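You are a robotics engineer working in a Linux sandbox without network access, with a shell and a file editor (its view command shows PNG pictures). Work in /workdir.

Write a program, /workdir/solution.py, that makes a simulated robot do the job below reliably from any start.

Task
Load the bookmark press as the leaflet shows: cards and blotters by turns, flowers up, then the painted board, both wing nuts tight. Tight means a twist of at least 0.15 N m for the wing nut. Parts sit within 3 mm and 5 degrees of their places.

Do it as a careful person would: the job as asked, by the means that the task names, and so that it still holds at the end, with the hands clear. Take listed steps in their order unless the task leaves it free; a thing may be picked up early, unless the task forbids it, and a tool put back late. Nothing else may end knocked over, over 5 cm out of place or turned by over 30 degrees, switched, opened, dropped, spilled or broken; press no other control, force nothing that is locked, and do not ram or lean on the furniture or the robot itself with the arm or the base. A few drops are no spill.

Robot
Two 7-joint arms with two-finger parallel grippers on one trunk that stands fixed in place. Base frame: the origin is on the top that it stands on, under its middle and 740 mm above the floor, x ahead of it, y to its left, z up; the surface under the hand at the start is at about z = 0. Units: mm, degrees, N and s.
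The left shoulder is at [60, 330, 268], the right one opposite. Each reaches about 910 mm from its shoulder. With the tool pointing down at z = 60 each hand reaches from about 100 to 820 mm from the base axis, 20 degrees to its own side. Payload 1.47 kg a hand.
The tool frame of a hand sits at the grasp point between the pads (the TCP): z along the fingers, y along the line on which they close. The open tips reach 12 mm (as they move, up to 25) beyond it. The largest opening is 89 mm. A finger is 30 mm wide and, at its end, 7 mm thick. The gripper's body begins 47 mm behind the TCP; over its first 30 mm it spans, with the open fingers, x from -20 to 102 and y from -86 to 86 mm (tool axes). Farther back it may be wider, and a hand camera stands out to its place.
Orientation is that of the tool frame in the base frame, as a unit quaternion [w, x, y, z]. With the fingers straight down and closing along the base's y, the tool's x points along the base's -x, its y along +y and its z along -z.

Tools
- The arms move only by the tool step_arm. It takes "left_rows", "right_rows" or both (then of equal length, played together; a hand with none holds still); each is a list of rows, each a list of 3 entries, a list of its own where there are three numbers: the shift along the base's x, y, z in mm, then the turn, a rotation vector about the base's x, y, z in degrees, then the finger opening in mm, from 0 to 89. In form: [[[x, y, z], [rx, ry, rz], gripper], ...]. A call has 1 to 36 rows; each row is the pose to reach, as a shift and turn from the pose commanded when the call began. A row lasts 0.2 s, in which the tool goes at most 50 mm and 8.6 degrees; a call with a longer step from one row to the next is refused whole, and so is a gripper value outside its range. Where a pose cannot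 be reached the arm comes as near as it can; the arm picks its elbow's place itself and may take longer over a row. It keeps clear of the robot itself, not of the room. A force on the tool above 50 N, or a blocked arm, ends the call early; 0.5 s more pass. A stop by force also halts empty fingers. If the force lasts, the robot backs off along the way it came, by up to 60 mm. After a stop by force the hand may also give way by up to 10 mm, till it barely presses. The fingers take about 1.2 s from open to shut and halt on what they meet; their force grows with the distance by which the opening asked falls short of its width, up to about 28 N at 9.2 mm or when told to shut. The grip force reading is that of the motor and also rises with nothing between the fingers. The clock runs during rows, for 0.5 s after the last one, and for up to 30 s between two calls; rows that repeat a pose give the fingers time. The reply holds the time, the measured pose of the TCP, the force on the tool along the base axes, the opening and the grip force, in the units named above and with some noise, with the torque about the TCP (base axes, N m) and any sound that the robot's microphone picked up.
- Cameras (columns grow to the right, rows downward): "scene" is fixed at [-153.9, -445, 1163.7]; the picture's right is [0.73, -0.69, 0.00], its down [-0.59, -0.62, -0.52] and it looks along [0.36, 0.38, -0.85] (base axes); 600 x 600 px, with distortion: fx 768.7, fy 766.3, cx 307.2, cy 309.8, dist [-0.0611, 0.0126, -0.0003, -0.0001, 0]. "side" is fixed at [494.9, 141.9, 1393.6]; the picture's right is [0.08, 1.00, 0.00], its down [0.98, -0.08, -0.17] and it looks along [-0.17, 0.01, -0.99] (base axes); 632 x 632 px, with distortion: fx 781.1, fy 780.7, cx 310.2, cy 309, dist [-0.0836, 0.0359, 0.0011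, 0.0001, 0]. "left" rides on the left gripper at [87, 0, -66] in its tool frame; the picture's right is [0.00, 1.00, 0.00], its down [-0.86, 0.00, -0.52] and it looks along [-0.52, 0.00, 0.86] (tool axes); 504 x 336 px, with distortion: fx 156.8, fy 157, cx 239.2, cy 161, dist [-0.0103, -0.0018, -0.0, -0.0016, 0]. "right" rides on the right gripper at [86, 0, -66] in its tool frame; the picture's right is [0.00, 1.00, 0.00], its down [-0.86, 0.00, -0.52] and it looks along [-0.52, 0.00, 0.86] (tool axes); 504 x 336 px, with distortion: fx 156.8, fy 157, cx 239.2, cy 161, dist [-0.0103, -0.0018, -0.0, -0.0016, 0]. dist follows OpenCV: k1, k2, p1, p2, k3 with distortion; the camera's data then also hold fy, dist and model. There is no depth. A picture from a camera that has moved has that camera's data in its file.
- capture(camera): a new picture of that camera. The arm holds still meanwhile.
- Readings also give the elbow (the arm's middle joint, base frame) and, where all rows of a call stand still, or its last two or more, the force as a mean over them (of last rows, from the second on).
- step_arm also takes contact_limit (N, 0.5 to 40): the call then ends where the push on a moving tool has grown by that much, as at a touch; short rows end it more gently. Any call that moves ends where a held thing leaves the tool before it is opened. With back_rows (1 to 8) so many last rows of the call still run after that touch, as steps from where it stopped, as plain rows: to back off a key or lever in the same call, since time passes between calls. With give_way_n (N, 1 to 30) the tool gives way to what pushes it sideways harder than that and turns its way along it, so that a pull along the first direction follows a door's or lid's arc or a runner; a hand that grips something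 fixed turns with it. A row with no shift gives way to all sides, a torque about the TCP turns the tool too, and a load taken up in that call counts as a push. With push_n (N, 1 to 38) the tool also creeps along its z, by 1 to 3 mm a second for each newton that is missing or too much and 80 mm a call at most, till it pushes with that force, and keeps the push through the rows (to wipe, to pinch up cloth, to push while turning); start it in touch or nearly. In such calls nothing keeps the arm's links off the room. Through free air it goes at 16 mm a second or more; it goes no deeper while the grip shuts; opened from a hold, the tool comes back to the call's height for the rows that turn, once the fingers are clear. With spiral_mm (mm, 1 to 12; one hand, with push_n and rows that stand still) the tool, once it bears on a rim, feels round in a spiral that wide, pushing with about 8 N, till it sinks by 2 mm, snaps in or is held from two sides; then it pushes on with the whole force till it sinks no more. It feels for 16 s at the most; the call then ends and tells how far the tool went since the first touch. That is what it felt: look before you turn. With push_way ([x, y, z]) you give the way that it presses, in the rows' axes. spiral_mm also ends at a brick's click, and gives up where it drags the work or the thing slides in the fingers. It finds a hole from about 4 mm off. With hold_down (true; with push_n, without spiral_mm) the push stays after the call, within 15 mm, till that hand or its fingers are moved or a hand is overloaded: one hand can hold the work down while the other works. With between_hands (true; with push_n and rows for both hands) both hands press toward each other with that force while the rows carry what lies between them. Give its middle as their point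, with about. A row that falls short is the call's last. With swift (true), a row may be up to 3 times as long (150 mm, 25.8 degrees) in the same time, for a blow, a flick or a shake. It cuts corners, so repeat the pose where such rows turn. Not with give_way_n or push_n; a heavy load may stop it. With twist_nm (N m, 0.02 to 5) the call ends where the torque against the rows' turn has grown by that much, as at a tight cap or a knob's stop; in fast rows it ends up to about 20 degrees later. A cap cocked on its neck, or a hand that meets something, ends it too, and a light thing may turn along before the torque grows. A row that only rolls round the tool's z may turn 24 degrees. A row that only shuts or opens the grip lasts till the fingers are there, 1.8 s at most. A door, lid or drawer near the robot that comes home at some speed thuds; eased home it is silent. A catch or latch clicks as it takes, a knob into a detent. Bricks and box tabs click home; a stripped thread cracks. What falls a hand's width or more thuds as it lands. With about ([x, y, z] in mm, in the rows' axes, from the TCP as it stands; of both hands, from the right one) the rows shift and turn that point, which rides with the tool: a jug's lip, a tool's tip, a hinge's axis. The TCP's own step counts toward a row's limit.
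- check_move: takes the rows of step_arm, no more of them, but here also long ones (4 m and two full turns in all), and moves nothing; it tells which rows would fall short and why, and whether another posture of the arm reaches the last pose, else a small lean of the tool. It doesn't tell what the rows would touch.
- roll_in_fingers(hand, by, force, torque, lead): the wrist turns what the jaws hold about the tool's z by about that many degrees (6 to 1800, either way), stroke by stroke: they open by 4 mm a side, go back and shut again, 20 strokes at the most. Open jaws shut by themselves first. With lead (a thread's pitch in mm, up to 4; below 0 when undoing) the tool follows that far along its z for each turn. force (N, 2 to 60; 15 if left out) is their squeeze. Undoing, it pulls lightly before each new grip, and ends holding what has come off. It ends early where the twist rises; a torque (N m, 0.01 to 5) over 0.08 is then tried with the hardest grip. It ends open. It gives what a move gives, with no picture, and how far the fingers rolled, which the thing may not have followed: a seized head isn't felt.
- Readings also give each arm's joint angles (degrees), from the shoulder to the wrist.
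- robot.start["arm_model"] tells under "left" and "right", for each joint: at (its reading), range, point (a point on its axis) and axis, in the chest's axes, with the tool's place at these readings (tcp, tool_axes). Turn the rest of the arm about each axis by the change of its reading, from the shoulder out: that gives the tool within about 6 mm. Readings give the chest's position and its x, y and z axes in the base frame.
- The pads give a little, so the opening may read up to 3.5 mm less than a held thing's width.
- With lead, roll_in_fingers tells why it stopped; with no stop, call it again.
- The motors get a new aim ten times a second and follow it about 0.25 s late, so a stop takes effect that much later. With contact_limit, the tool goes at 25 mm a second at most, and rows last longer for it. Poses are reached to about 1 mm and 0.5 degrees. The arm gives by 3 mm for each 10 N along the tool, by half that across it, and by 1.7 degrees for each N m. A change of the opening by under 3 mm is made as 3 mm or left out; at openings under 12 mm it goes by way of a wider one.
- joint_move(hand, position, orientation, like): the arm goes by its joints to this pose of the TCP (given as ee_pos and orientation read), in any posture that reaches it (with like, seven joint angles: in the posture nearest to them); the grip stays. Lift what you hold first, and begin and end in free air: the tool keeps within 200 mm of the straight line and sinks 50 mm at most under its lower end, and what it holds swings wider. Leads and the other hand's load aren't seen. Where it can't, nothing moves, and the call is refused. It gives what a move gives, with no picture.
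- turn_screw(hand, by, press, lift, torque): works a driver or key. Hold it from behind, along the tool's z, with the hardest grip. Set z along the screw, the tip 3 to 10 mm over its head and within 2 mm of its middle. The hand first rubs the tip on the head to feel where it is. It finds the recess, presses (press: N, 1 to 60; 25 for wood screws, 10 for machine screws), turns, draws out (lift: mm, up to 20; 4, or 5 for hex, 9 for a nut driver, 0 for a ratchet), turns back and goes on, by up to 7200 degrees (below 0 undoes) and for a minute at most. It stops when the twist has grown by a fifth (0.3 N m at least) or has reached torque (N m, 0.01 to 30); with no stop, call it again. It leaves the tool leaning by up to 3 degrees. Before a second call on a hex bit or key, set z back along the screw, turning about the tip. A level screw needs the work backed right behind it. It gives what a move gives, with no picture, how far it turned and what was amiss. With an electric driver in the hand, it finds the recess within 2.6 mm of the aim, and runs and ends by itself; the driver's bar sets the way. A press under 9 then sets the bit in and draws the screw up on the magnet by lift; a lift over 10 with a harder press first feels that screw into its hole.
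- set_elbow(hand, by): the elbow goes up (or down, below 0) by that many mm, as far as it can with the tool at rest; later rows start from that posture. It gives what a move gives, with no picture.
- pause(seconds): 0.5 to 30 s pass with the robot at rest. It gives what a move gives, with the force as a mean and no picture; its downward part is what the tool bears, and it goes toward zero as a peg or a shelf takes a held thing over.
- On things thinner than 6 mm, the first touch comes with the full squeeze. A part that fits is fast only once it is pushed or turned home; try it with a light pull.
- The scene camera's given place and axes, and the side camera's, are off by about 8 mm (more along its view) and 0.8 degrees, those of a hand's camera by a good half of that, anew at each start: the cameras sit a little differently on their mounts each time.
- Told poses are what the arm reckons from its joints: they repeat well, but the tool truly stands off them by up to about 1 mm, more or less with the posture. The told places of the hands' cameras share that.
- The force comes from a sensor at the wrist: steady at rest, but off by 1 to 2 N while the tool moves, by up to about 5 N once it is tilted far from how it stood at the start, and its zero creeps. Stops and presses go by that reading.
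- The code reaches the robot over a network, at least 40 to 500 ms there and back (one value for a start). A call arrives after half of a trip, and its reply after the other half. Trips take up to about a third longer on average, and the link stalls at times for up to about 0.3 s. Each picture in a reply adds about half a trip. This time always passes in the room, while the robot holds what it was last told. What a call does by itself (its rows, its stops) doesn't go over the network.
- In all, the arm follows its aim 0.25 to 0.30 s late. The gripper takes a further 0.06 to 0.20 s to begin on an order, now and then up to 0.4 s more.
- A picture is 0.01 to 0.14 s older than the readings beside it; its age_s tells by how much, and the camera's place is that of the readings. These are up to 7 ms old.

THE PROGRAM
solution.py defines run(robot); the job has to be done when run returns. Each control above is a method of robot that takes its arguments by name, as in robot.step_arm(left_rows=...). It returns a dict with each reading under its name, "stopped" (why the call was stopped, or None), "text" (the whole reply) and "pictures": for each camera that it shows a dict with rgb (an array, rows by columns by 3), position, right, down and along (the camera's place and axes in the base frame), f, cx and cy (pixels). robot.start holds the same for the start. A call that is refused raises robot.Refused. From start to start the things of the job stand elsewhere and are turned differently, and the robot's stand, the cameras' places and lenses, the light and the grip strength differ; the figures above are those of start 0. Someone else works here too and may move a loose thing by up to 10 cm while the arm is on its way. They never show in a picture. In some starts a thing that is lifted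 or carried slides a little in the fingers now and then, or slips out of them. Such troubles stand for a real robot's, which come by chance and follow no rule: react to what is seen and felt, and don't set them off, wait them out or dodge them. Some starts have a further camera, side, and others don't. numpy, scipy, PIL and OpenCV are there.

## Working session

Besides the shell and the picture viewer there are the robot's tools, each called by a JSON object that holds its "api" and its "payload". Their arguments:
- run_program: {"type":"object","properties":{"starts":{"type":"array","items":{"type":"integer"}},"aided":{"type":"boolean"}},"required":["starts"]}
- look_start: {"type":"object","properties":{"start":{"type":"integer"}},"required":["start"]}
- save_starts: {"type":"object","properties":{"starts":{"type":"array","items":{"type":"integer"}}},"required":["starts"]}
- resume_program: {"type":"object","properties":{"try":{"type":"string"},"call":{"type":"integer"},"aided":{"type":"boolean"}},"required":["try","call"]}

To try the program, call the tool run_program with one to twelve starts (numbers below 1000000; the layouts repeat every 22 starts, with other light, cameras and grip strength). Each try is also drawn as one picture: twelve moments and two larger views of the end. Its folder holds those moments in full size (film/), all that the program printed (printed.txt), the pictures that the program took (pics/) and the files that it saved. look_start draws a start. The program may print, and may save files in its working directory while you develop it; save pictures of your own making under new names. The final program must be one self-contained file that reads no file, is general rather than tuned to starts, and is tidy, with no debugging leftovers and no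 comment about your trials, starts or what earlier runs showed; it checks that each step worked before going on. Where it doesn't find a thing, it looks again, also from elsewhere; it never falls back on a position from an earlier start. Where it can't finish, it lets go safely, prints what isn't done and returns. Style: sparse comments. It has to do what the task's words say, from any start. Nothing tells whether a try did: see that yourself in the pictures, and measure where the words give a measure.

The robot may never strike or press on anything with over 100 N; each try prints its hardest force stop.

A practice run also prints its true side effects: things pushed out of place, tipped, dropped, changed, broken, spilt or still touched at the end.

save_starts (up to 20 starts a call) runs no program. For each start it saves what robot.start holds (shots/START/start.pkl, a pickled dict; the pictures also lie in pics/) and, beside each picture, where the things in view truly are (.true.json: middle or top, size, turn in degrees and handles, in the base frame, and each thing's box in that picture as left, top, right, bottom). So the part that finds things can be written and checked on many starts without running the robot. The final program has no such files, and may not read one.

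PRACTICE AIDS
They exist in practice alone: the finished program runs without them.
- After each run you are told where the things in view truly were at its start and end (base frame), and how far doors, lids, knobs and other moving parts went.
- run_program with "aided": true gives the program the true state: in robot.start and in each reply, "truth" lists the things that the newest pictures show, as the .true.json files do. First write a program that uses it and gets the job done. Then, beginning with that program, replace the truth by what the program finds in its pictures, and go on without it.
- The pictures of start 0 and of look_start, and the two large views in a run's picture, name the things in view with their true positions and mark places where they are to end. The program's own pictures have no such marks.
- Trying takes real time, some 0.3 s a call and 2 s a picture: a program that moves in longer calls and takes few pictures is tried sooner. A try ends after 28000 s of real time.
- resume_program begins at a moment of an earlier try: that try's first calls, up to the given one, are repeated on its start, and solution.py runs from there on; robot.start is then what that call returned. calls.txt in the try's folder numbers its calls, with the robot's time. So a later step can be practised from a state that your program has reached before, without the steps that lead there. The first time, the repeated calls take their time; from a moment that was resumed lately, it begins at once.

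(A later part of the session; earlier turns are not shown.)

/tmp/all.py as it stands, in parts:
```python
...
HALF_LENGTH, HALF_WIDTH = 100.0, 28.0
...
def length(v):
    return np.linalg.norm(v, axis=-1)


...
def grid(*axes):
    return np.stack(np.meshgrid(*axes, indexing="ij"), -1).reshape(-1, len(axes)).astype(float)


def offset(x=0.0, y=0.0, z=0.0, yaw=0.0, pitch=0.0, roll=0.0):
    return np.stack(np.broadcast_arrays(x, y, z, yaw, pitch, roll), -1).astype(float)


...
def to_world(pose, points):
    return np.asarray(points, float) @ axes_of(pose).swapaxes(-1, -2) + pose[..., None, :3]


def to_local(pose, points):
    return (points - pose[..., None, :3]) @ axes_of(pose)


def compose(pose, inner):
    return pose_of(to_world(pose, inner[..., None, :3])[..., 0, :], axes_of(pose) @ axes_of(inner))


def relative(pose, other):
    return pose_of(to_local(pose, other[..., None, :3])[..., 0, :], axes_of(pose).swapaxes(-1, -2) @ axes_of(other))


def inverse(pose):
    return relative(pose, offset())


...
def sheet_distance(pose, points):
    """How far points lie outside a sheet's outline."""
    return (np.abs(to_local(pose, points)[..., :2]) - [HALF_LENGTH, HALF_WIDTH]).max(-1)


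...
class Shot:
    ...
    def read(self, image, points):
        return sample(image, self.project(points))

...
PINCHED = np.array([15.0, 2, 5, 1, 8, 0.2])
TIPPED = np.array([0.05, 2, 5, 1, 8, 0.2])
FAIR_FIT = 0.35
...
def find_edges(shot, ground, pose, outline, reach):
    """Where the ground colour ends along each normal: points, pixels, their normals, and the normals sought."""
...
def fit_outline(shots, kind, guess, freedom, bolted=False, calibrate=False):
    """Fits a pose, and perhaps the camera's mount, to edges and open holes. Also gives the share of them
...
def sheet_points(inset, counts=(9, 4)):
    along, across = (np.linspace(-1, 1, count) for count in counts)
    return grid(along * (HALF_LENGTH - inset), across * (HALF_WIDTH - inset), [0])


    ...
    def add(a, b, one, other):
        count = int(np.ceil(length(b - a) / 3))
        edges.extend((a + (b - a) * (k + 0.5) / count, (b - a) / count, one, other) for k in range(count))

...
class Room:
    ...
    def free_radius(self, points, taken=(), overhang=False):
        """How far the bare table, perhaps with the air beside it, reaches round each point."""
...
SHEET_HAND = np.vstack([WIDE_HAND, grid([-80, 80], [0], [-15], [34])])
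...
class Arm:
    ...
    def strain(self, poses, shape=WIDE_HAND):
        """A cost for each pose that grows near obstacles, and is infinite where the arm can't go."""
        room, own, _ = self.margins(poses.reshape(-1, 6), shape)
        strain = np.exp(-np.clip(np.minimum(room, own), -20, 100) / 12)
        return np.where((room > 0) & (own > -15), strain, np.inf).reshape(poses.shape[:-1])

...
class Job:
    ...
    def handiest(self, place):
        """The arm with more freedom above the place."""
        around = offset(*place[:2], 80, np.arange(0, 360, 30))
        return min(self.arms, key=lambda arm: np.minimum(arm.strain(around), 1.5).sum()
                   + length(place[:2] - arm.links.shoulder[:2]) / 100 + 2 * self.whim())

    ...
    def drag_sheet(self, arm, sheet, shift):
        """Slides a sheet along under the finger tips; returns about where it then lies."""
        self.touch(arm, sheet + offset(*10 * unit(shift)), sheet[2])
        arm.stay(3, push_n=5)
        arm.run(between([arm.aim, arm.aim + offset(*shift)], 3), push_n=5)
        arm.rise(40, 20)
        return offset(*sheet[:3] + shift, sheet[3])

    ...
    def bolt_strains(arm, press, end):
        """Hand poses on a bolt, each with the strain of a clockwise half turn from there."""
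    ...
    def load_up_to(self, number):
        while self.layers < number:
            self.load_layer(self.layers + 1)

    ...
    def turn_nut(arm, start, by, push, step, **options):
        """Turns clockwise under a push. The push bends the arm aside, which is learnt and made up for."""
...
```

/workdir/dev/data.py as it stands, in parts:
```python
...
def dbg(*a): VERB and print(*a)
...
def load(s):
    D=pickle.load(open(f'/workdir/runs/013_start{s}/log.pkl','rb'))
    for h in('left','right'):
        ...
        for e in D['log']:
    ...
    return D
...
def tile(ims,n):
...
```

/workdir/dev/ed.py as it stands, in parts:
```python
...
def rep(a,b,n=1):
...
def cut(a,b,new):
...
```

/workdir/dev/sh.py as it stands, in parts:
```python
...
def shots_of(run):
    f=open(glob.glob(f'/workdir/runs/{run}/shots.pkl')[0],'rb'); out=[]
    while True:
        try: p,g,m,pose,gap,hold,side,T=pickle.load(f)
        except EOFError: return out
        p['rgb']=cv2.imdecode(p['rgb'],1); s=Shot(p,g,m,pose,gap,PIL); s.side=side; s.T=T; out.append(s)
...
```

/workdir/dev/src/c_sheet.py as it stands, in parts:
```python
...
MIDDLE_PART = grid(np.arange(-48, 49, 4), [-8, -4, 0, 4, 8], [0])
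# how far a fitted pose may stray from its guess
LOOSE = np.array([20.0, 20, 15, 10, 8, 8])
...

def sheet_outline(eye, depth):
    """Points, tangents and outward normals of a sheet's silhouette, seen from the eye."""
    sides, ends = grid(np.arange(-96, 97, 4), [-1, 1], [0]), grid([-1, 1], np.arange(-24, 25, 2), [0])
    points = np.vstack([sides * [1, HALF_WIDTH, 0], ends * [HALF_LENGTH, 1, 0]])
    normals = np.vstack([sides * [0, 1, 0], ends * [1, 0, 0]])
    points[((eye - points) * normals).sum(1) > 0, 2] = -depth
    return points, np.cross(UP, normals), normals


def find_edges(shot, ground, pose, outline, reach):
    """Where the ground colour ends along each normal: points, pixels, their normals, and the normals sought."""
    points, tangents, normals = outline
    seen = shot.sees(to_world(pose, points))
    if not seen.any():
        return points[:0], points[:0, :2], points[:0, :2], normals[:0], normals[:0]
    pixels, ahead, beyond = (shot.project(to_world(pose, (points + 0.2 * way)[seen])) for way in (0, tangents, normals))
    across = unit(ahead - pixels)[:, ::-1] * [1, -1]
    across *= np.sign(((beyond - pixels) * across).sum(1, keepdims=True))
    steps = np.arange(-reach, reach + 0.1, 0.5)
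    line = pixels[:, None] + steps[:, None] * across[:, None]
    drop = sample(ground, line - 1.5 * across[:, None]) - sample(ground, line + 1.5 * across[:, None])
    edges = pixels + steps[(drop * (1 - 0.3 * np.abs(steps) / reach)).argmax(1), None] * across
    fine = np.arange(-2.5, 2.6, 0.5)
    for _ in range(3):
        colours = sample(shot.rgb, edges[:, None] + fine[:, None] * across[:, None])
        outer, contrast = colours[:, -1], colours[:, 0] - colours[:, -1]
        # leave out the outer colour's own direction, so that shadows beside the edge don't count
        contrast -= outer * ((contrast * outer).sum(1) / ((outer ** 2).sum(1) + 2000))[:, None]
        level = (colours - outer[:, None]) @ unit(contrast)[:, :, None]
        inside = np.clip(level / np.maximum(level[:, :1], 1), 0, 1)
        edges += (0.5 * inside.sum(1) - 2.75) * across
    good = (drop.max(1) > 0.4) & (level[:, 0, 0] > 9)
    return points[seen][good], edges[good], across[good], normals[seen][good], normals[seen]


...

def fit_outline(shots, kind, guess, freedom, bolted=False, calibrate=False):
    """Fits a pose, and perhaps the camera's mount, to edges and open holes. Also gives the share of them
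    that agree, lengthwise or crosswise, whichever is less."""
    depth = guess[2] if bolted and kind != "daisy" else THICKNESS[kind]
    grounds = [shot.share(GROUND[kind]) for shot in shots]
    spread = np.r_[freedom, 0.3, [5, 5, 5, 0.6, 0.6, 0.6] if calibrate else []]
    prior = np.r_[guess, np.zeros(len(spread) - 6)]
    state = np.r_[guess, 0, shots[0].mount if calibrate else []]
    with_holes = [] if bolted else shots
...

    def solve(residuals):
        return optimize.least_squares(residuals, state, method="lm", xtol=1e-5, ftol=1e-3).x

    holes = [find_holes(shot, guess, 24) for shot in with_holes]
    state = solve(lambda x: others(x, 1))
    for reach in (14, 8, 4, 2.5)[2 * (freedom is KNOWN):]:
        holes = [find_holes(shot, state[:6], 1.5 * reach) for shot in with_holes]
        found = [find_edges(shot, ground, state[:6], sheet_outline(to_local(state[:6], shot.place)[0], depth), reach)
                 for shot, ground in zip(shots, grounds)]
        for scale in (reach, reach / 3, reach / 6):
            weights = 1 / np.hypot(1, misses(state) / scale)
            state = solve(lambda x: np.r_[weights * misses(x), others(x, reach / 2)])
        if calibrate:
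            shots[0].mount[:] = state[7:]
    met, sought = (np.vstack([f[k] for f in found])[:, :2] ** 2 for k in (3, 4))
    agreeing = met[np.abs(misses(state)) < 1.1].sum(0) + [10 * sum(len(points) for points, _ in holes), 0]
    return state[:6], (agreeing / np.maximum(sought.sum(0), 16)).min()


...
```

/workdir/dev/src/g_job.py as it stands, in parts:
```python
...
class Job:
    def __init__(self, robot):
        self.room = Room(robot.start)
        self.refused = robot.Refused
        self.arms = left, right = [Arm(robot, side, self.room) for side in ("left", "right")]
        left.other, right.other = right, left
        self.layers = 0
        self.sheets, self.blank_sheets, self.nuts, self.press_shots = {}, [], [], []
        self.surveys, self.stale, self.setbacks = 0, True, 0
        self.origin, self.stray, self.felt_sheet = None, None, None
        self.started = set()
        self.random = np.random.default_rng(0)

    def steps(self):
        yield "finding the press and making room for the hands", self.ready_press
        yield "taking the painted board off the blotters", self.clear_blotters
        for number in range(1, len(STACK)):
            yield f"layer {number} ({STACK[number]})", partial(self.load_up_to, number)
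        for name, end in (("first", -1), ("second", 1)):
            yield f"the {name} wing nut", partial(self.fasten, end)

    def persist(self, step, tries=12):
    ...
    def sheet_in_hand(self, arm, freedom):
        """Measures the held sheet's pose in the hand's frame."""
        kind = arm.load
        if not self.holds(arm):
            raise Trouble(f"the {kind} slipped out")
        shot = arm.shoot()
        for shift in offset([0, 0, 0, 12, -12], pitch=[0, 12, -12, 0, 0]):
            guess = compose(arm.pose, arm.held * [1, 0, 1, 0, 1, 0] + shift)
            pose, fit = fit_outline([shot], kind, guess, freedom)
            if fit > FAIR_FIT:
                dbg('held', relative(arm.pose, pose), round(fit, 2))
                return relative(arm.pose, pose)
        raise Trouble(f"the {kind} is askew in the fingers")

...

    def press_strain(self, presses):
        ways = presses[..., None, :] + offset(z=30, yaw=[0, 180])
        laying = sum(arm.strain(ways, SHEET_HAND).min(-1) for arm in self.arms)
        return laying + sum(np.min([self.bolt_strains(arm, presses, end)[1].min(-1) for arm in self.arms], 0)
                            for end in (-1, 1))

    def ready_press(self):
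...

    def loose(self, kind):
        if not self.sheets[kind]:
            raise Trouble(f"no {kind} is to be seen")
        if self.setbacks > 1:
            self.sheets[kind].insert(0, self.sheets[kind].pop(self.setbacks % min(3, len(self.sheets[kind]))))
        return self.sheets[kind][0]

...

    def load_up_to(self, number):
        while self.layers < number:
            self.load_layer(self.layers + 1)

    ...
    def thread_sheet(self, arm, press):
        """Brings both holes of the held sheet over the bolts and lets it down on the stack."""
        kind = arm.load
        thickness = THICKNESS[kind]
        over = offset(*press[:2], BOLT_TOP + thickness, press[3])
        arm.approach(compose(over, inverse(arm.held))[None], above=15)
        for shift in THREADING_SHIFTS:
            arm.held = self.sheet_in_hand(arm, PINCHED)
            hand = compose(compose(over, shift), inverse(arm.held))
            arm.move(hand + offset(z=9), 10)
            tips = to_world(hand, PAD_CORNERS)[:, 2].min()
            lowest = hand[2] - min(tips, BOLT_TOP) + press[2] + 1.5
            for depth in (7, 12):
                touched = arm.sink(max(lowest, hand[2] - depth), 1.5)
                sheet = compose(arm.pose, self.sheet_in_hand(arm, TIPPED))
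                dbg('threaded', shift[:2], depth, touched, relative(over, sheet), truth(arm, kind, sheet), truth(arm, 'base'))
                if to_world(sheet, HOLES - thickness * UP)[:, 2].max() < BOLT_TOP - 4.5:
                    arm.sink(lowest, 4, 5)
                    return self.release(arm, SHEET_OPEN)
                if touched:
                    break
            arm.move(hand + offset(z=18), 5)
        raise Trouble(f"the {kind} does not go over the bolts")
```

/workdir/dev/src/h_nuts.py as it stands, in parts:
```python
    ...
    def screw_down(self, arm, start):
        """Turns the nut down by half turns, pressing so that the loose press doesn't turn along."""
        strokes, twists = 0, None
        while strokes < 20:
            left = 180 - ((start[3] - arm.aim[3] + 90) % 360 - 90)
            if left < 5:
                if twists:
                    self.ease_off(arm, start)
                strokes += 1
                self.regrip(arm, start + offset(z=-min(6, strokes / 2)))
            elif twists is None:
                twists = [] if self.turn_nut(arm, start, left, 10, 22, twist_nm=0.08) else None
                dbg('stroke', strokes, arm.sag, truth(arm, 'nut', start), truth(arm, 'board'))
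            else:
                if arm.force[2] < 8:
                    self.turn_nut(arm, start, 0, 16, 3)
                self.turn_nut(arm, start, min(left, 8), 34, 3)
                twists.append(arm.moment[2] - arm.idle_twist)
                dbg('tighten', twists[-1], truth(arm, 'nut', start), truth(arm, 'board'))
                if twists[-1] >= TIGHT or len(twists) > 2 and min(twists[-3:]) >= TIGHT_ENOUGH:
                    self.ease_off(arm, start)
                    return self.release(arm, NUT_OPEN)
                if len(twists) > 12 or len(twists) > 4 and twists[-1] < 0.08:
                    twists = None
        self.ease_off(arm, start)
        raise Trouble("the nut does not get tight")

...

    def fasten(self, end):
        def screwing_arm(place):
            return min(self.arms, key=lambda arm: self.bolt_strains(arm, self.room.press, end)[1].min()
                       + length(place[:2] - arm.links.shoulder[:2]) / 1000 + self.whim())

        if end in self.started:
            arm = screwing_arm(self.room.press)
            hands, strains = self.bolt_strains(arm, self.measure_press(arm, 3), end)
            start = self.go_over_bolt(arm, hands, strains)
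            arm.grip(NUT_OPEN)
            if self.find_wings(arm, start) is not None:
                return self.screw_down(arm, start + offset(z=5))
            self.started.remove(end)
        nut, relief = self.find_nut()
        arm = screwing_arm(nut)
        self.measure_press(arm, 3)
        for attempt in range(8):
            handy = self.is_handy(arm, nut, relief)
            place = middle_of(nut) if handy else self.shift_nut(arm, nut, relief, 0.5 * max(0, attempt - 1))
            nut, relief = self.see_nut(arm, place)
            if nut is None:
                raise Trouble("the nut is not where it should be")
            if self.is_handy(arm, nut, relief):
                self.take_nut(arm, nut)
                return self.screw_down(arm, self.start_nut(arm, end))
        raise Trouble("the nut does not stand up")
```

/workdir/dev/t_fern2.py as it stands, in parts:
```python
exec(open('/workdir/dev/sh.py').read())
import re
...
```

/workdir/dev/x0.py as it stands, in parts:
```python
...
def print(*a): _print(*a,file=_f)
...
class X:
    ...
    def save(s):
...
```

View /workdir/dev/m0.png

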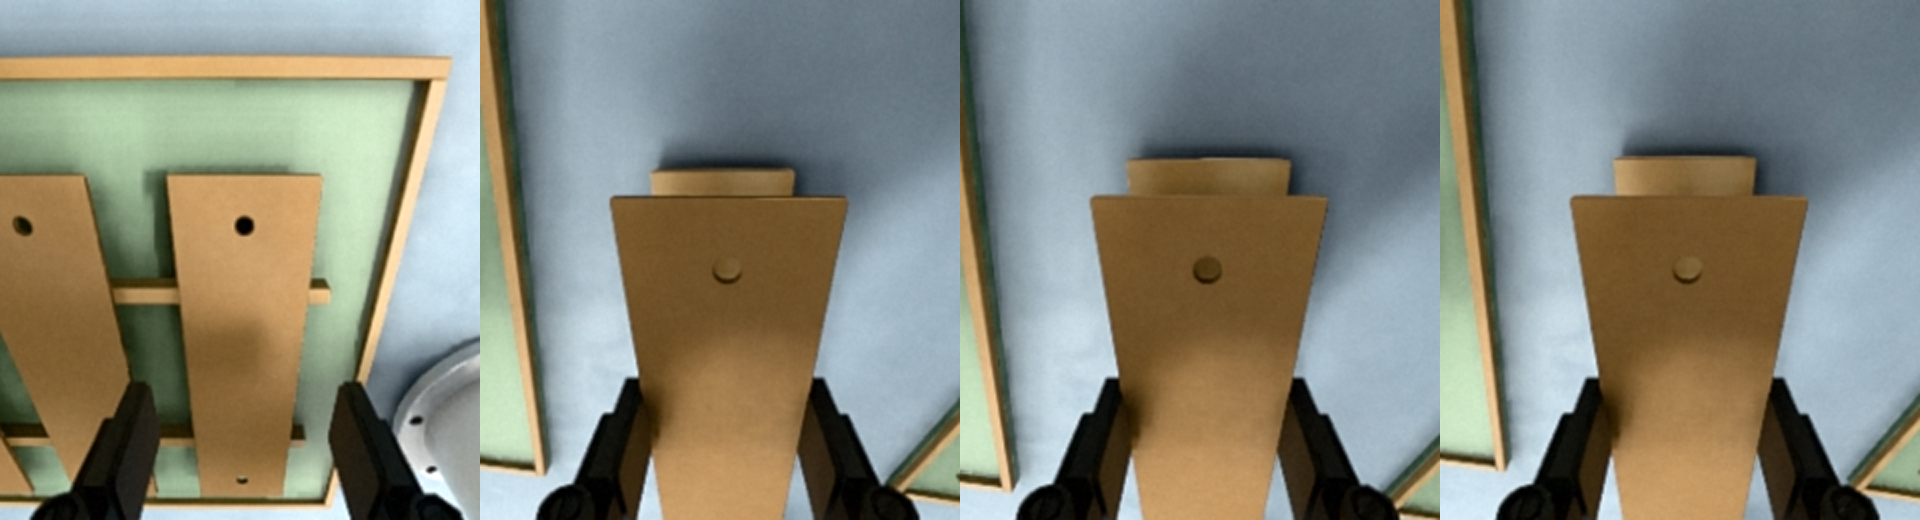

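```bash
cd /workdir && cat dev/ed.py && python - <<'EOF'
exec(open('dev/ed.py').read())
rep('''def sheet_outline(eye, depth):
    """Points, tangents and outward normals of a sheet's silhouette, seen from the eye."""
    sides, ends = grid(np.arange(-96, 97, 4), [-1, 1], [0]), grid([-1, 1], np.arange(-24, 25, 2), [0])''',
'''def sheet_outline(eye, depth, end_part):
    """Points, tangents and outward normals of a sheet's silhouette, seen from the eye."""
    sides, ends = grid(np.arange(-96, 97, 4), [-1, 1], [0]), grid([-1, 1], end_part, [0])''')
rep('def fit_outline(shots, kind, guess, freedom, bolted=False, calibrate=False):','def fit_outline(shots, kind, guess, freedom, bolted=False, calibrate=False, end_part=WHOLE_END):')
rep('''        found = [find_edges(shot, ground, state[:6], sheet_outline(to_local(state[:6], shot.place)[0], depth), reach)
                 for shot, ground in zip(shots, grounds)]''',
'''        outlines = [sheet_outline(to_local(state[:6], shot.place)[0], depth, end_part) for shot in shots]
        found = [find_edges(*view, state[:6], reach) for view in zip(shots, grounds, outlines)]''')
rep('def find_edges(shot, ground, pose, outline, reach):','def find_edges(shot, ground, outline, pose, reach):')
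rep('''# how far a fitted pose may stray''','''WHOLE_END = np.arange(-24, 25, 2)
# the press may show behind the middle of a held sheet's end
CORNERS = np.outer([-1, 1], np.arange(21, 27, 0.5)).ravel()
# how far a fitted pose may stray''')
rep('pose, fit = fit_outline([shot], kind, guess, freedom)\n','pose, fit = fit_outline([shot], kind, guess, freedom, end_part=CORNERS)\n')
EOF
cat > dev/t_held.py <<'EOF'
exec(open('/workdir/dev/sh.py').read())
import re
D=[]
for run in sorted(sum((glob.glob(f'/workdir/runs/{r}*/shots.pkl') for r in sys.argv[1:]),[])):
    name=run.split('/')[-2]; S=shots_of(name); n=0; L=open(run.replace('shots.pkl','out.txt')).read().split('\n'); held=None
    for i,l in enumerate(L):
        if l.startswith('shot'): n=int(l.split()[1])
        m=re.match(r'fit (\w+) 1 ',l)
        if m: kind=m[1]
        m=re.match(r'grasp \[(.*?)\]',l)
        if m:
            g=np.array(m[1].split(),float); held=inverse(g)
            if abs(held[3])>90: held=compose(held,offset(yaw=180))
        m=re.match(r'held \[(.*?)\] (\S+)',l)
        if m:
            old=np.array(m[1].split(),float); tipped=L[i+1].startswith('threaded'); s=S[n]
            fr=TIPPED if tipped else PINCHED
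            out=[]
            for part in (WHOLE_END,CORNERS):
                for shift in offset([0, 0, 0, 12, -12], pitch=[0, 12, -12, 0, 0]):
                    p,f=fit_outline([s],kind,compose(s.hand,held*[1,0,1,0,1,0]+shift),fr,end_part=part)
                    if f>FAIR_FIT: break
                out.append((relative(s.hand,p),round(f,2)))
            d=out[1][0]-out[0][0]; D.append(np.r_[d,tipped,out[1][1]])
            if length(d)>0.7 or out[1][1]<0.6: print(name,n,kind,'T' if tipped else 'P',held[[0,2,4]],*out[0],*out[1],flush=True)
            if not tipped: held=out[1][0]
            for k in ('rgb','hues'): s.__dict__.pop(k,None)
D=np.array(D); print(len(D)); 
for t in (0,1): print(np.percentile(D[D[:,6]==t],[5,25,50,75,95],axis=0))
EOF
timeout 575 python dev/t_held.py 032 035
```

```text
import glob
def rep(a,b,n=1):
    hits=[(f,open(f).read()) for f in sorted(glob.glob('/workdir/dev/src/*.py'))]
    c=sum(s.count(a) for f,s in hits)
    assert c==n or (n==0 and c>0),(c,a)
    for f,s in hits:
        if a in s: open(f,'w').write(s.replace(a,b))
def cut(a,b,new):
    for f in sorted(glob.glob('/workdir/dev/src/*.py')):
        s=open(f).read()
        if a in s:
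            assert s.count(a)==1,a
            i=s.index(a); j=len(s) if b is None else s.index(b,i+1); open(f,'w').write(s[:i]+new+s[j:]); return
    assert 0,a
032_start110 65 card T [ 74.21 -13.5    0.04] [ 61.92  -0.04 -17.09   0.38 -11.32  -0.01] 0.63 [ 74.43   0.04 -13.25   0.34  -0.51   0.05] 0.54
032_start110 66 card T [ 74.21 -13.5    0.04] [ 74.74   0.08 -13.85   0.36  -0.48   0.04] 0.68 [ 67.38  -0.87 -19.58   0.92 -14.33  -0.01] 0.38
032_start110 74 board T [  4.39 -12.68  -0.16] [  5.22   0.1  -12.29   0.07  -1.58   0.04] 0.68 [  5.2    0.09 -12.94   0.05  -0.69   0.04] 0.94
032_start130 32 card P [ 24.  -12.8  -0. ] [ 18.94  -0.26 -12.89  -0.22  -0.35  -0.  ] 0.97 [ 24.39  -0.22 -13.85  -0.17   0.04  -0.03] 1.0
032_start130 44 card P [ 24.03 -12.6   -2.64] [ 16.27  -0.28 -12.42   0.06  -3.24  -0.  ] 0.64 [ 24.01  -0.23 -12.04   0.1   -3.2   -0.02] 1.0
032_start130 46 card P [ 24.01 -12.04  -3.2 ] [ 16.73  -0.33 -12.57   0.01  -3.44   0.  ] 0.64 [ 23.92  -0.28 -12.18   0.05  -3.4   -0.02] 1.0
032_start130 48 card P [ 23.92 -12.18  -3.4 ] [ 17.38  -0.28 -12.56   0.09  -3.4   -0.01] 0.68 [ 24.14  -0.24 -12.13   0.13  -3.38  -0.02] 1.0
032_start130 50 card P [ 24.14 -12.13  -3.38] [ 16.3   -0.42 -12.35   0.08  -3.43  -0.  ] 0.64 [ 23.87  -0.36 -11.94   0.12  -3.38  -0.02] 1.0
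032_start130 52 card P [ 23.87 -11.94  -3.38] [ 16.9   -0.14 -12.4   -0.01  -3.47   0.  ] 0.64 [ 24.02  -0.1  -12.01   0.03  -3.44  -0.02] 1.0
032_start130 54 card P [ 24.02 -12.01  -3.44] [ 16.51  -0.38 -11.9    0.05  -3.43  -0.  ] 0.68 [ 24.02  -0.32 -11.49   0.1   -3.39  -0.02] 1.0
032_start130 76 card P [ 14.  -12.8  -0. ] [ 12.94  -0.39 -13.05  -0.08  -0.36  -0.  ] 1.0 [ 14.41  -0.37 -13.33  -0.06  -0.26  -0.  ] 1.0
032_start131 64 card P [ 14.  -12.8  -0. ] [ 13.12  -0.15 -13.58   0.18  -0.5    0.  ] 1.0 [ 14.05  -0.14 -13.89   0.21  -0.43   0.02] 1.0
032_start131 66 card P [ 14.05 -13.89  -0.43] [ 12.59   0.17 -13.61  -0.03  -0.8    0.01] 0.98 [ 14.36   0.18 -13.94  -0.07  -0.48  -0.02] 1.0
032_start131 68 card P [ 14.36 -13.94  -0.48] [ 12.1    0.26 -13.65  -0.02  -0.89   0.  ] 0.98 [ 13.92   0.24 -13.97  -0.03  -0.74   0.  ] 1.0
032_start131 70 card P [ 13.92 -13.97  -0.74] [ 12.17   0.24 -13.63  -0.15  -1.02   0.01] 0.98 [ 14.63   0.22 -14.07  -0.16  -0.83   0.01] 1.0
032_start131 72 card P [ 14.63 -14.07  -0.83] [ 11.36   0.34 -13.47  -0.05  -0.98   0.  ] 0.98 [ 13.89   0.32 -13.91  -0.05  -0.78   0.  ] 1.0
032_start131 74 card P [ 13.89 -13.91  -0.78] [ 12.51   0.1  -13.78  -0.1   -1.16   0.  ] 0.98 [ 14.21   0.08 -14.07  -0.09  -1.02   0.  ] 0.98
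032_start131 76 card P [ 14.21 -14.07  -1.02] [ 12.23   0.24 -13.42  -0.02  -1.2    0.  ] 0.98 [ 14.07   0.22 -13.74  -0.02  -1.06   0.  ] 0.98
032_start131 78 card P [ 14.07 -13.74  -1.06] [ 11.99   0.09 -13.53  -0.04  -1.22   0.  ] 0.98 [ 14.06   0.07 -13.88  -0.05  -1.05   0.  ] 1.0
032_start131 80 card P [ 14.06 -13.88  -1.05] [ 13.29   0.23 -14.06  -0.05  -1.37   0.  ] 0.98 [ 14.3    0.22 -14.23  -0.04  -1.29   0.  ] 0.98
032_start131 82 card P [ 14.3  -14.23  -1.29] [ 12.35   0.02 -13.08  -0.12  -1.53   0.01] 0.98 [ 13.84   0.   -13.34  -0.12  -1.41   0.01] 1.0
035_start130 32 card P [ 24.  -12.8  -0. ] [ 18.81   0.45 -12.39  -0.29  -0.22  -0.01] 0.97 [ 25.08   0.39 -13.41  -0.25   0.36   0.01] 1.0
035_start130 42 card P [ 24.94 -12.58  -1.55] [ 15.48  -0.27 -11.49  -0.09  -2.22   0.01] 0.68 [ 24.6   -0.26 -11.2   -0.05  -2.22  -0.01] 1.0
035_start130 44 card P [ 24.6  -11.2   -2.22] [ 14.89   0.06 -12.58  -0.17  -2.34   0.01] 0.64 [ 24.74   0.08 -12.2   -0.14  -2.35  -0.01] 1.0
035_start130 46 card P [ 24.74 -12.2   -2.35] [ 15.     0.02 -12.57  -0.21  -2.42   0.01] 0.64 [ 24.69   0.03 -12.2   -0.16  -2.4   -0.01] 1.0
035_start130 48 card P [ 24.69 -12.2   -2.4 ] [ 15.65  -0.08 -12.31  -0.07  -2.42   0.  ] 0.68 [ 24.46  -0.06 -11.99  -0.03  -2.43  -0.02] 1.0
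035_start130 50 card P [ 24.46 -11.99  -2.43] [ 14.81  -0.14 -11.71  -0.18  -2.45   0.01] 0.68 [ 24.5   -0.13 -11.35  -0.14  -2.47  -0.01] 1.0
035_start130 52 card P [ 24.5  -11.35  -2.47] [ 15.02   0.21 -12.33  -0.11  -2.46   0.01] 0.64 [ 24.1    0.24 -11.97  -0.07  -2.46  -0.02] 1.0
035_start130 54 card P [ 24.1  -11.97  -2.46] [ 15.46   0.18 -12.35  -0.16  -2.65   0.01] 0.6 [ 24.66   0.18 -11.98  -0.13  -2.65  -0.01] 1.0
035_start130 219 card P [  4.   -18.07  -0.  ] [-16.62  -1.83 -26.14  -2.03  11.1   -0.03] 0.57 [-17.05  -1.88 -26.24  -1.99  10.98  -0.03] 0.5
035_start130 221 card T [-17.05 -26.24  10.98] [-17.48  -3.03 -23.94  -2.74  20.26  -0.52] 0.55 [-17.48  -3.04 -23.93  -2.75  20.26  -0.5 ] 0.55
035_start130 244 card T [ 74.14 -16.04   0.28] [ 74.42   1.16 -16.26   0.02  -0.64   0.01] 0.4 [ 74.42   1.16 -16.12  -0.04  -0.47   0.02] 0.54
035_start231 169 card P [  5.62 -17.78  -0.25] [  4.81  -0.55 -16.85   0.03  -1.16  -0.02] 0.54 [  5.86  -0.46 -17.64   0.11  -0.41   0.  ] 0.71
393
[[-0.07 -0.02 -0.27 -0.01 -0.05 -0.03  0.    0.8 ]
 [-0.    0.   -0.05  0.01 -0.01 -0.01  0.    0.95]
 [ 0.01  0.01 -0.02  0.01  0.01  0.    0.    1.  ]
 [ 0.04  0.02  0.01  0.02  0.03  0.02  0.    1.  ]
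 [ 7.02  0.04  0.33  0.04  0.14  0.05  0.    1.  ]]
[[-0.04 -0.02 -0.28 -0.02 -0.08 -0.03  1.    0.76]
 [-0.   -0.   -0.08  0.   -0.   -0.01  1.    0.95]
 [ 0.01  0.01 -0.03  0.01  0.01  0.    1.    1.  ]
 [ 0.02  0.02  0.01  0.02  0.03  0.02  1.    1.  ]
 [ 0.09  0.07  0.23  0.04  0.09  0.05  1.    1.  ]]
```

```bash
cd /workdir && cat > /tmp/v.py <<'EOF'
exec(open('/workdir/dev/sh.py').read())
S=shots_of('032_start110'); S2=shots_of('035_start130')
ims=[s.raw for s in (S[64],S[65],S[66],S2[218],S2[219],S2[244])]
save('/workdir/dev/m0.png',tile(ims,3))
EOF
python /tmp/v.py; grep -n -A14 "^shot 64" runs/032_start110/out.txt | cut -c1-150; sed -n 1290,1335p runs/035_start130/out.txt | grep -v "elbow\|raised"| cut -c1-190
```

```text
405:shot 64
406-held [ 74.4 0.27 -13.49 0.37 -0.1 0.01] 0.72
407-  l 517.8 [305. 76.9 77.7 82.78 0.09 0.08] 56.0 [0.7, 0.5, -0.1] 0.0   
408-  l 520.9 [305.2 77.6 61.1 82.78 0.09 0.08] 56.0 [0.6, 0.5, 0.0] 0.0 {'contact_limit': 3}  
409-shot 65
410-held [ 61.96 -0.06 -17.13 0.37 -11.35 -0. ] 0.61
411-threaded [0. 0.] 7 False [-11.97 -0.18 -11.12 -0.16 -11.26 0.07]  
412-  l 523.4 [305.5 77.2 56.7 82.78 0.09 0.08] 56.0 [0.6, 0.5, -0.1] 0.0 {'contact_limit': 3}  
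413-shot 66
414-held [ 74.82 0.07 -13.88 0.36 -0.51 0.04] 0.68
415-threaded [0. 0.] 12 False [ 0.52 -0.52 -12.3 -0.16 -0.42 0.12]  
416-  l 525.2 [305.4 77.3 50. 82.78 0.09 0.08] 56.0 [0.6, 0.6, 0.0] 0.0 {'contact_limit': 5}  
417-  l 526.5 [305.3 77.3 50. 82.78 0.09 0.08] 66.4 [0.5, 0.6, 0.0] 0.0   
418-  l 527.7 [305.1 77.7 80.7 82.78 0.09 0.08] 66.4 [0.5, 0.6, 0.3] 0.0   
419-  l 529.6 [305.2 77.7 80.3 82.78 0.09 0.08] 14.4 [0.6, 0.4, 0.1] 0.0   
bolts [26 26] [26 26]
press right 4 [288.04 62.45 27. 14.07 0. 0. ]  ('T', [288.0, 62.0, 25.0], 14.0, 0)
  r 1454.0 [ 291.8 63.6 80.1 -165.86 -0.24 0.09] 88.8 [-0.1, 0.3, 0.0] 0.01   
  r 1456.1 [ 291.5 62.7 46.4 -165.86 -0.24 0.09] 88.8 [-0.2, 0.2, 0.0] 0.0 {'contact_limit': 3}  
shot 215
sight [ 0.14 0.17 -0.13 -0.05 -0.01 0.02] 0.96
  r 1460.3 [ 580.4 -271.2 130.1 103.81 -0.34 0.12] 88.8 [-0.2, 0.0, 0.0] 0.01   
shot 216
  r 1461.8 [ 509.6 -293.6 110.3 83.68 0.24 -0.09] 88.8 [-0.1, 0.2, 0.1] 0.01   
shot 217
fit card 2 [ 592.06 -286.34 4.23 104.67 0.46 1.92] 1.0 1.0 1.0
sheet [ 592.06 -286.34 4.23 104.67 0.46 1.92] ('T', [592.0, -286.0, 2.0], -75.0, 0)
  r 1463.9 [ 593.3 -290.3 66.8 104.54 -0.09 0.07] 66.0 [-0.1, 0.1, -0.1] 0.0   
grasp [-4. -0. 18.07 0. -0. 0. ] [0. 0. 0. 0. 0. 0. 0. 0. 0.03 0. 0. 0. 0. 0. 0. 0. 0. 0.03]
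shot 218
fit card 1 [ 591.63 -286.41 3.91 104.74 0.03 -0. ] 1.0 1.0 1.0
  r 1466.8 [ 593.5 -290.1 24. 104.54 -0.09 0.07] 66.0 [0.1, 0.2, 0.0] 0.01 {'contact_limit': 4}  
  r 1468.6 [ 593.7 -290.2 19.5 104.54 -0.02 0.16] 66.9 [-2.6, 0.0, 5.8] -0.01 {'push_n': 5}  
  r 1471.0 [ 594.6 -289.9 21.8 104.54 -0. 0. ] 56.4 [-1.6, 0.6, 7.1] -0.04 {'push_n': 8}  
  r 1472.2 [ 592.5 -290.3 42.7 104.54 -0.02 0.16] 56.4 [-0.1, 0.0, -0.4] 0.0   
  r 1476.8 [ 291.9 63.5 86.4 -165.99 0.03 -0.23] 56.4 [-0.1, -0.2, -0.3] 0.01   
shot 219
held [-16.78 -1.78 -25.93 -2.05 11.16 -0.03] 0.57
  r 1479.0 [ 277.8 56.2 91.5 -163.89 -11.19 -0.42] 56.4 [-0.2, 0.4, 0.3] 0.04   
  r 1481.8 [ 278.1 56. 76.1 -163.91 -10.95 -0.39] 56.1 [0.1, 0.8, 1.3] 0.06 {'contact_limit': 3}  
shot 220
held [-18.02 -3.15 -27.57 -3.53 21.29 -0.69] 0.6
threaded [0. 0.] 7 False [-1.26 -0.11 -9.37 -1.41 10.33 -0.39] ('T', [289.0, 62.0, 16.0], -166.0, 0) ('T', [288.0, 62.0, 25.0], 14.0, 0)
  r 1483.6 [ 278.1 56.3 70.6 -163.92 -11.08 -0.29] 56.1 [-0.3, 0.1, 1.4] 0.03 {'contact_limit': 3}  
shot 221
held [-17.3 -3.05 -24.07 -2.74 20.26 -0.51] 0.55
threaded [0. 0.] 12 False [ -1.24 -0.23 -11.33 -0.64 9.18 -0.27] ('T', [289.0, 62.0, 16.0], -166.0, 0) ('T', [288.0, 62.0, 25.0], 14.0, 0)
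  r 1486.7 [ 277.3 57.1 101.9 -164.02 -11.32 -0.31] 56.1 [-0.1, -0.1, -0.4] 0.0   
shot 222
TROUBLE the card is askew in the fingers
  r 1488.5 [ 277.3 57.1 101.8 -164.02 -11.32 -0.31] 56.1 [0.0, -0.2, -0.4] -0.01   
  r 1493.3 [ 597.5 -294.3 58.7 -73.22 -11.11 -0.33] 56.4 [0.0, -0.1, 0.1] 0.0   
  r 1495.9 [ 596.3 -294.1 30.6 -72.96 -11.02 -0.42] 56.4 [-0.8, -0.1, 0.3] 0.1 {'contact_limit': 3}  
  r 1497.1 [ 596.4 -294.1 30.6 -72.96 -11.02 -0.42] 65.7 [-0.2, 0.0, 0.1] 0.0   
  r 1498.1 [ 595.9 -293.9 60.3 -72.98 -11.04 -0.26] 65.7 [-0.2, 0.1, 0.0] 0.01   
```

View /workdir/dev/m0.png

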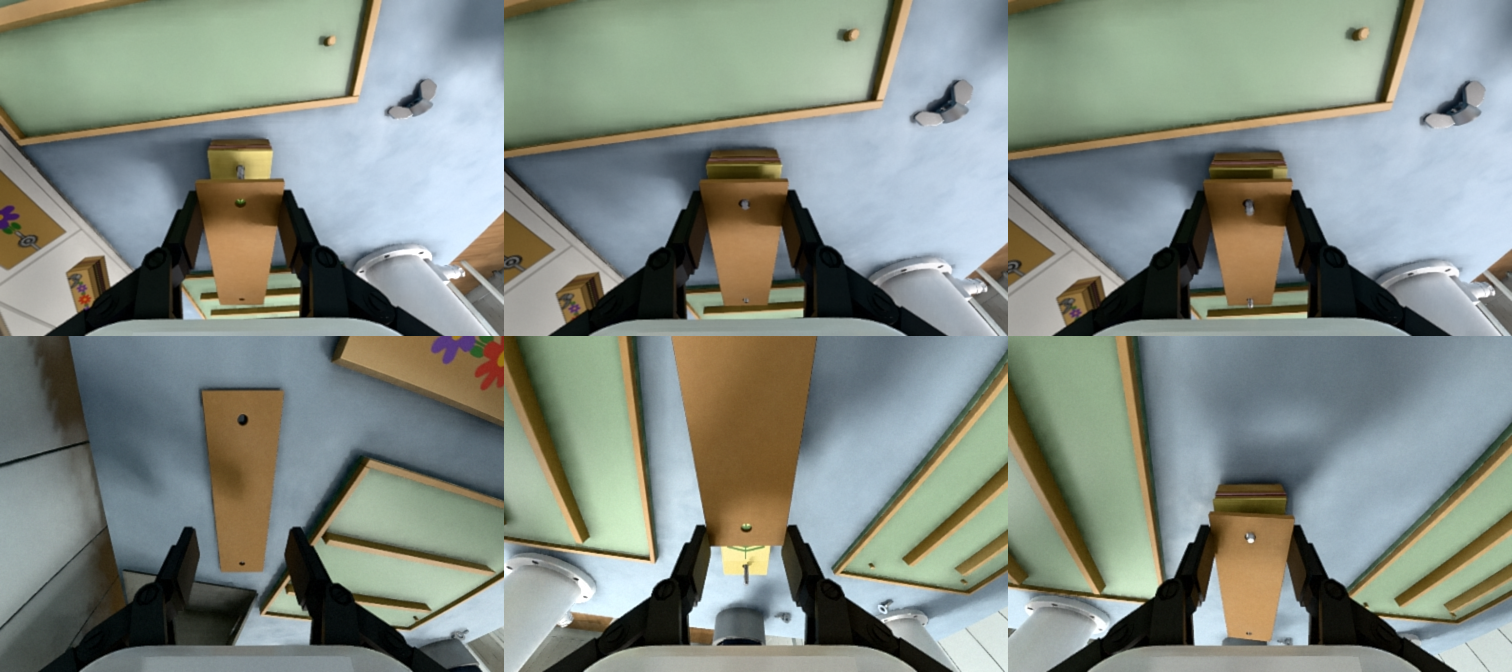

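```bash
cd /workdir && python - <<'EOF'
exec(open('dev/ed.py').read())
rep('''def sheet_outline(eye, depth, end_part):
    """Points, tangents and outward normals of a sheet's silhouette, seen from the eye."""
    sides, ends = grid(np.arange(-96, 97, 4), [-1, 1], [0]), grid([-1, 1], end_part, [0])
    points = np.vstack([sides * [1, HALF_WIDTH, 0], ends * [HALF_LENGTH, 1, 0]])
    normals = np.vstack([sides * [0, 1, 0], ends * [1, 0, 0]])
''',
'''def sheet_outline(eye, depth, ends):
    """Points, tangents and outward normals of a sheet's silhouette, seen from the eye."""
    points = np.vstack([SIDES, ends])
    normals = np.sign(np.vstack([SIDES * [0, 1, 0], ends * [1, 0, 0]]))
''')
rep('end_part=WHOLE_END','ends=ENDS')
rep('depth, end_part) for','depth, ends) for')
rep('end_part=CORNERS','ends=HELD_ENDS')
cut('WHOLE_END = np','# how far a fitted','''SIDES = grid(np.arange(-96, 97, 4), [-HALF_WIDTH, HALF_WIDTH], [0])
ENDS = grid([-HALF_LENGTH, HALF_LENGTH], np.arange(-24, 25, 2), [0])
# only the corners of the camera's end, since the press may show behind its middle
HELD_ENDS = np.vstack([ENDS[ENDS[:, 0] > 0], grid([-HALF_LENGTH], np.r_[-26.5:-20.9:0.5, 21:27:0.5], [0])])
''')
EOF
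sed -i 's/(WHOLE_END,CORNERS)/(ENDS,HELD_ENDS)/; s/end_part=part/ends=part/; s/if length(d)>0.7 or out\[1\]\[1\]<0.6/if length(d)>0.7 and out[1][1]<0.95 or out[1][1]<0.6/' dev/t_held.py; timeout 575 python dev/t_held.py 031 032 035
```

```text
031_start16 196 card T [ 73.9  -13.54   0.47] [ 62.97   0.37 -16.89   0.01 -11.13  -0.  ] 0.59 [ 75.55   0.56 -14.25   0.63  -0.47   0.03] 0.42
031_start16 198 card T [ 73.35 -13.44   0.7 ] [ 61.63   0.11 -17.39   0.52 -10.52   0.02] 0.68 [ 74.92   0.55 -14.17   0.46  -0.33   0.03] 0.42
031_start16 201 card P [ 73.69 -13.42   0.75] [ 73.9    0.57 -13.35   0.33   0.48  -0.  ] 0.72 [ 73.1    0.64 -13.3    0.13   0.95  -0.01] 0.89
031_start16 203 card P [ 73.1  -13.3    0.95] [ 80.92   0.73 -14.34  -0.17  -3.19   0.  ] 0.4 [ 74.14   0.59 -13.18   0.55   0.09   0.02] 0.92
031_start16 227 card T [ 74.11 -15.76   2.3 ] [ 74.56   0.16 -16.27   0.39   2.18   0.02] 0.4 [ 74.5    0.15 -16.37   0.38   2.12   0.03] 0.54
032_start110 65 card T [ 74.21 -13.5    0.04] [ 61.92  -0.04 -17.09   0.38 -11.32  -0.01] 0.63 [ 74.43   0.04 -13.25   0.34  -0.51   0.05] 0.54
032_start110 66 card T [ 74.21 -13.5    0.04] [ 74.74   0.08 -13.85   0.36  -0.48   0.04] 0.68 [ 67.38  -0.87 -19.58   0.92 -14.33  -0.01] 0.38
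035_start130 219 card P [  4.   -18.07  -0.  ] [-16.62  -1.83 -26.14  -2.03  11.1   -0.03] 0.57 [-16.62  -1.83 -26.14  -2.03  11.1   -0.03] 0.57
035_start130 221 card T [-16.62 -26.14  11.1 ] [-17.09  -3.01 -24.07  -2.76  20.34  -0.52] 0.57 [-17.09  -3.01 -24.07  -2.76  20.34  -0.52] 0.57
035_start130 244 card T [ 74.14 -16.04   0.28] [ 74.42   1.16 -16.26   0.02  -0.64   0.01] 0.4 [ 74.42   1.16 -16.12  -0.04  -0.47   0.02] 0.54
035_start231 169 card P [  5.62 -17.78  -0.25] [  4.81  -0.55 -16.85   0.03  -1.16  -0.02] 0.54 [  5.86  -0.44 -17.38   0.13  -0.68  -0.01] 0.69
643
[[-0.08 -0.01 -0.09 -0.01 -0.01 -0.02  0.    0.81]
 [-0.01  0.   -0.01  0.   -0.   -0.    0.    0.92]
 [ 0.01  0.01 -0.    0.01  0.    0.    0.    0.98]
 [ 0.03  0.01  0.    0.02  0.    0.01  0.    1.  ]
 [ 1.89  0.03  0.06  0.04  0.08  0.02  0.    1.  ]]
[[-0.03 -0.02 -0.22 -0.02 -0.04 -0.02  1.    0.73]
 [-0.   -0.   -0.01 -0.   -0.   -0.01  1.    0.92]
 [ 0.01  0.01 -0.    0.01  0.    0.    1.    0.98]
 [ 0.02  0.02  0.01  0.02  0.    0.01  1.    1.  ]
 [ 0.06  0.04  0.13  0.04  0.03  0.02  1.    1.  ]]
```

```bash
cd /workdir && python - <<'EOF'
exec(open('dev/ed.py').read())
rep('''    return state[:6], (agreeing / np.maximum(sought.sum(0), 16)).min()''','''    return state[:6], (agreeing / np.maximum(sought.sum(0), 16))[int(freedom is TIPPED):].min()''')
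rep('''    def press_strain(self, presses):
        ways = presses[..., None, :] + offset(z=30, yaw=[0, 180])
        laying = sum(arm.strain(ways, SHEET_HAND).min(-1) for arm in self.arms)
        return laying + sum(np.min([self.bolt_strains(arm, presses, end)[1].min(-1) for arm in self.arms], 0)
                            for end in (-1, 1))
''','''    def screwing_strain(self, presses, end):
        return np.min([self.bolt_strains(arm, presses, end)[1].min(-1) for arm in self.arms], 0)

    def press_strain(self, presses):
        ways = presses[..., None, :] + offset(z=30, yaw=[0, 180])
        laying = sum(arm.strain(ways, SHEET_HAND).min(-1) for arm in self.arms)
        return laying + self.screwing_strain(presses, -1) + self.screwing_strain(presses, 1)
''')
rep('''    def loose(self, kind):''','''    def keep_press_in_reach(self):
        """Slides the press back if it has got to where the hands can't work on it."""
        press = self.room.press
        if self.setbacks and self.press_strain(press) > 3:
            shifts = grid(np.arange(-100, 101, 10), np.arange(-100, 101, 10), [0])
            spots = press + offset(*shifts.T)
            rims = to_world(spots, sheet_points(-10))
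            blocked = ((self.room.free_radius(rims) == 0) & (sheet_distance(press, rims) > 25)).mean(1)
            costs = np.minimum(self.press_strain(spots), 6) + length(shifts) / 60 + 10 * blocked
            dbg('slide', self.press_strain(press), shifts[costs.argmin()], costs.min(), blocked[costs.argmin()])
            self.room.press = self.drag_sheet(self.handiest(press), press, shifts[costs.argmin()])

    def loose(self, kind):''')
rep('''    def load_up_to(self, number):
''','''    def load_up_to(self, number):
        self.keep_press_in_reach()
''')
rep('''        for name, end in (("first", -1), ("second", 1)):
            yield f"the {name} wing nut", partial(self.fasten, end)
''','''        yield "the first wing nut", self.fasten_next
        yield "the second wing nut", self.fasten_next
''')
rep('''        self.started = set()
''','''        self.started, self.tight = set(), set()
''')
rep('''    def fasten(self, end):
''','''    def fasten_next(self):
        """The bolt that is harder to reach comes first, since tightening turns the press a little."""
        self.keep_press_in_reach()
        press = self.room.press
        end = max({-1, 1} - self.tight, key=lambda end: (end in self.started, self.screwing_strain(press, end)))
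        self.fasten(end)
        self.tight.add(end)

    def fasten(self, end):
''')
rep('self.turn_nut(arm, start, left, 10, 22, twist_nm=0.08)','self.turn_nut(arm, start, left, 10, 10, twist_nm=0.08)')
EOF
cat > /tmp/v.py <<'EOF'
exec(open('/workdir/dev/sh.py').read())
import re
for run in sorted(glob.glob('/workdir/runs/03[25]_*/out.txt')):
    name=run.split('/')[-2]; s=int(name.split('start')[1])
    class R: start=pickle.load(open(f'/workdir/shots/{s%22}/start.pkl','rb')); Refused=Exception
    job=Job(R); L=open(run).read()
    m=re.search(r'room \((.*?), (.*?)\) (\S+) (\S+) (\S+)',L); v=[float(x) for x in m.groups()]
    job.room.sides=v[:2]; job.room.wall,job.room.leaflet_foot,job.room.leaflet_middle=v[2:]; job.room.leaflet_half=220
    P=[np.array(x.split(),float) for x in re.findall(r'\npress \w+ \d \[(.*?)\]',L)]
    P=np.array([P[0],P[len(P)//2],P[-1]])
    print(name,P[1:,[0,1,3]].round().tolist(),job.press_strain(P),job.screwing_strain(P[-1],-1),job.screwing_strain(P[-1],1))
EOF
python /tmp/v.py; ls shots
```

```text
032_start110 [[314.0, 150.0, 83.0], [311.0, 151.0, 86.0]] [0.03 0.03 0.03] 0.0038239620542893766 0.016972828071414665
032_start111 [[351.0, 129.0, 64.0], [354.0, 128.0, 63.0]] [0.03 0.02 0.02] 0.006274936409233465 0.012715116679628834
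032_start113 [[305.0, 145.0, 9.0], [303.0, 161.0, 20.0]] [0.03 0.03 0.04] 0.021301813807361535 0.009601699433435501
032_start115 [[293.0, 191.0, -163.0], [289.0, 124.0, -217.0]] [ inf 0.14 0.1 ] 0.009733077689966355 0.0884849626794191
032_start118 [[270.0, 222.0, -101.0], [279.0, 223.0, -95.0]] [ inf 0.17 0.14] 0.07722587478140389 0.00905146792405137
032_start119 [[139.0, -111.0, 9.0], [142.0, -122.0, 7.0]] [1.1  0.52 0.89] 0.6702441862123096 0.014075160226880462
032_start120 [[207.0, 114.0, 24.0], [205.0, 123.0, 31.0]] [0.07 0.07 0.08] 0.03804839114489701 0.01128585302844589
032_start123 [[230.0, -91.0, 40.0], [231.0, -91.0, 40.0]] [0.25 0.23 0.23] 0.216930843270733 0.004701401364922812
032_start125 [[390.0, -116.0, 31.0], [391.0, -116.0, 30.0]] [0.24 0.22 0.2 ] 0.004122034421424068 0.1499381509702596
032_start129 [[372.0, 144.0, 128.0], [374.0, 146.0, 127.0]] [0.32 0.27 0.22] 0.15827348442368003 0.01152902403737778
032_start130 [[288.0, 62.0, 15.0], [288.0, 63.0, 15.0]] [0.02 0.02 0.02] 0.006693900858119831 0.009851111154674318
032_start131 [[373.0, 242.0, 35.0], [367.0, 248.0, 39.0]] [0.11 0.1  0.07] 0.009361368929570776 0.02471385801489836
035_start115 [[289.0, 189.0, -164.0], [290.0, 197.0, -157.0]] [ inf 0.15 0.13] 0.019876307194949035 0.08834375167165055
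035_start123 [[229.0, -92.0, 41.0], [227.0, -90.0, 44.0]] [0.24 0.26 0.27] 0.25557033512216737 0.0041160899383864205
035_start129 [[372.0, 145.0, 126.0], [373.0, 144.0, 126.0]] [0.32 0.24 0.26] 0.14271427292458752 0.01110676059867988
035_start130 [[288.0, 61.0, 14.0], [283.0, 78.0, 24.0]] [0.02 0.02 0.02] 0.006709900096429614 0.006760414829189456
035_start131 [[373.0, 242.0, 35.0], [373.0, 242.0, 35.0]] [0.11 0.1  0.1 ] 0.009218600540171632 0.047332134427616725
035_start222 [[324.0, 98.0, 17.0], [323.0, 97.0, 17.0]] [0.02 0.02 0.02] 0.008475702679138865 0.004051466487090825
035_start229 [[195.0, -113.0, -175.0], [197.0, -121.0, -168.0]] [1.22 0.18 0.46] 0.00599432416149555 0.4243984653696713
035_start231 [[240.0, 170.0, 94.0], [223.0, 167.0, 104.0]] [0.27 0.28  inf] 0.009544361616858333 inf
0
1
10
1000
1001
11
12
13
14
15
16
17
18
19
2
20
21
22
23
24
25
26
27
3
4
5
6
7
8
9
```

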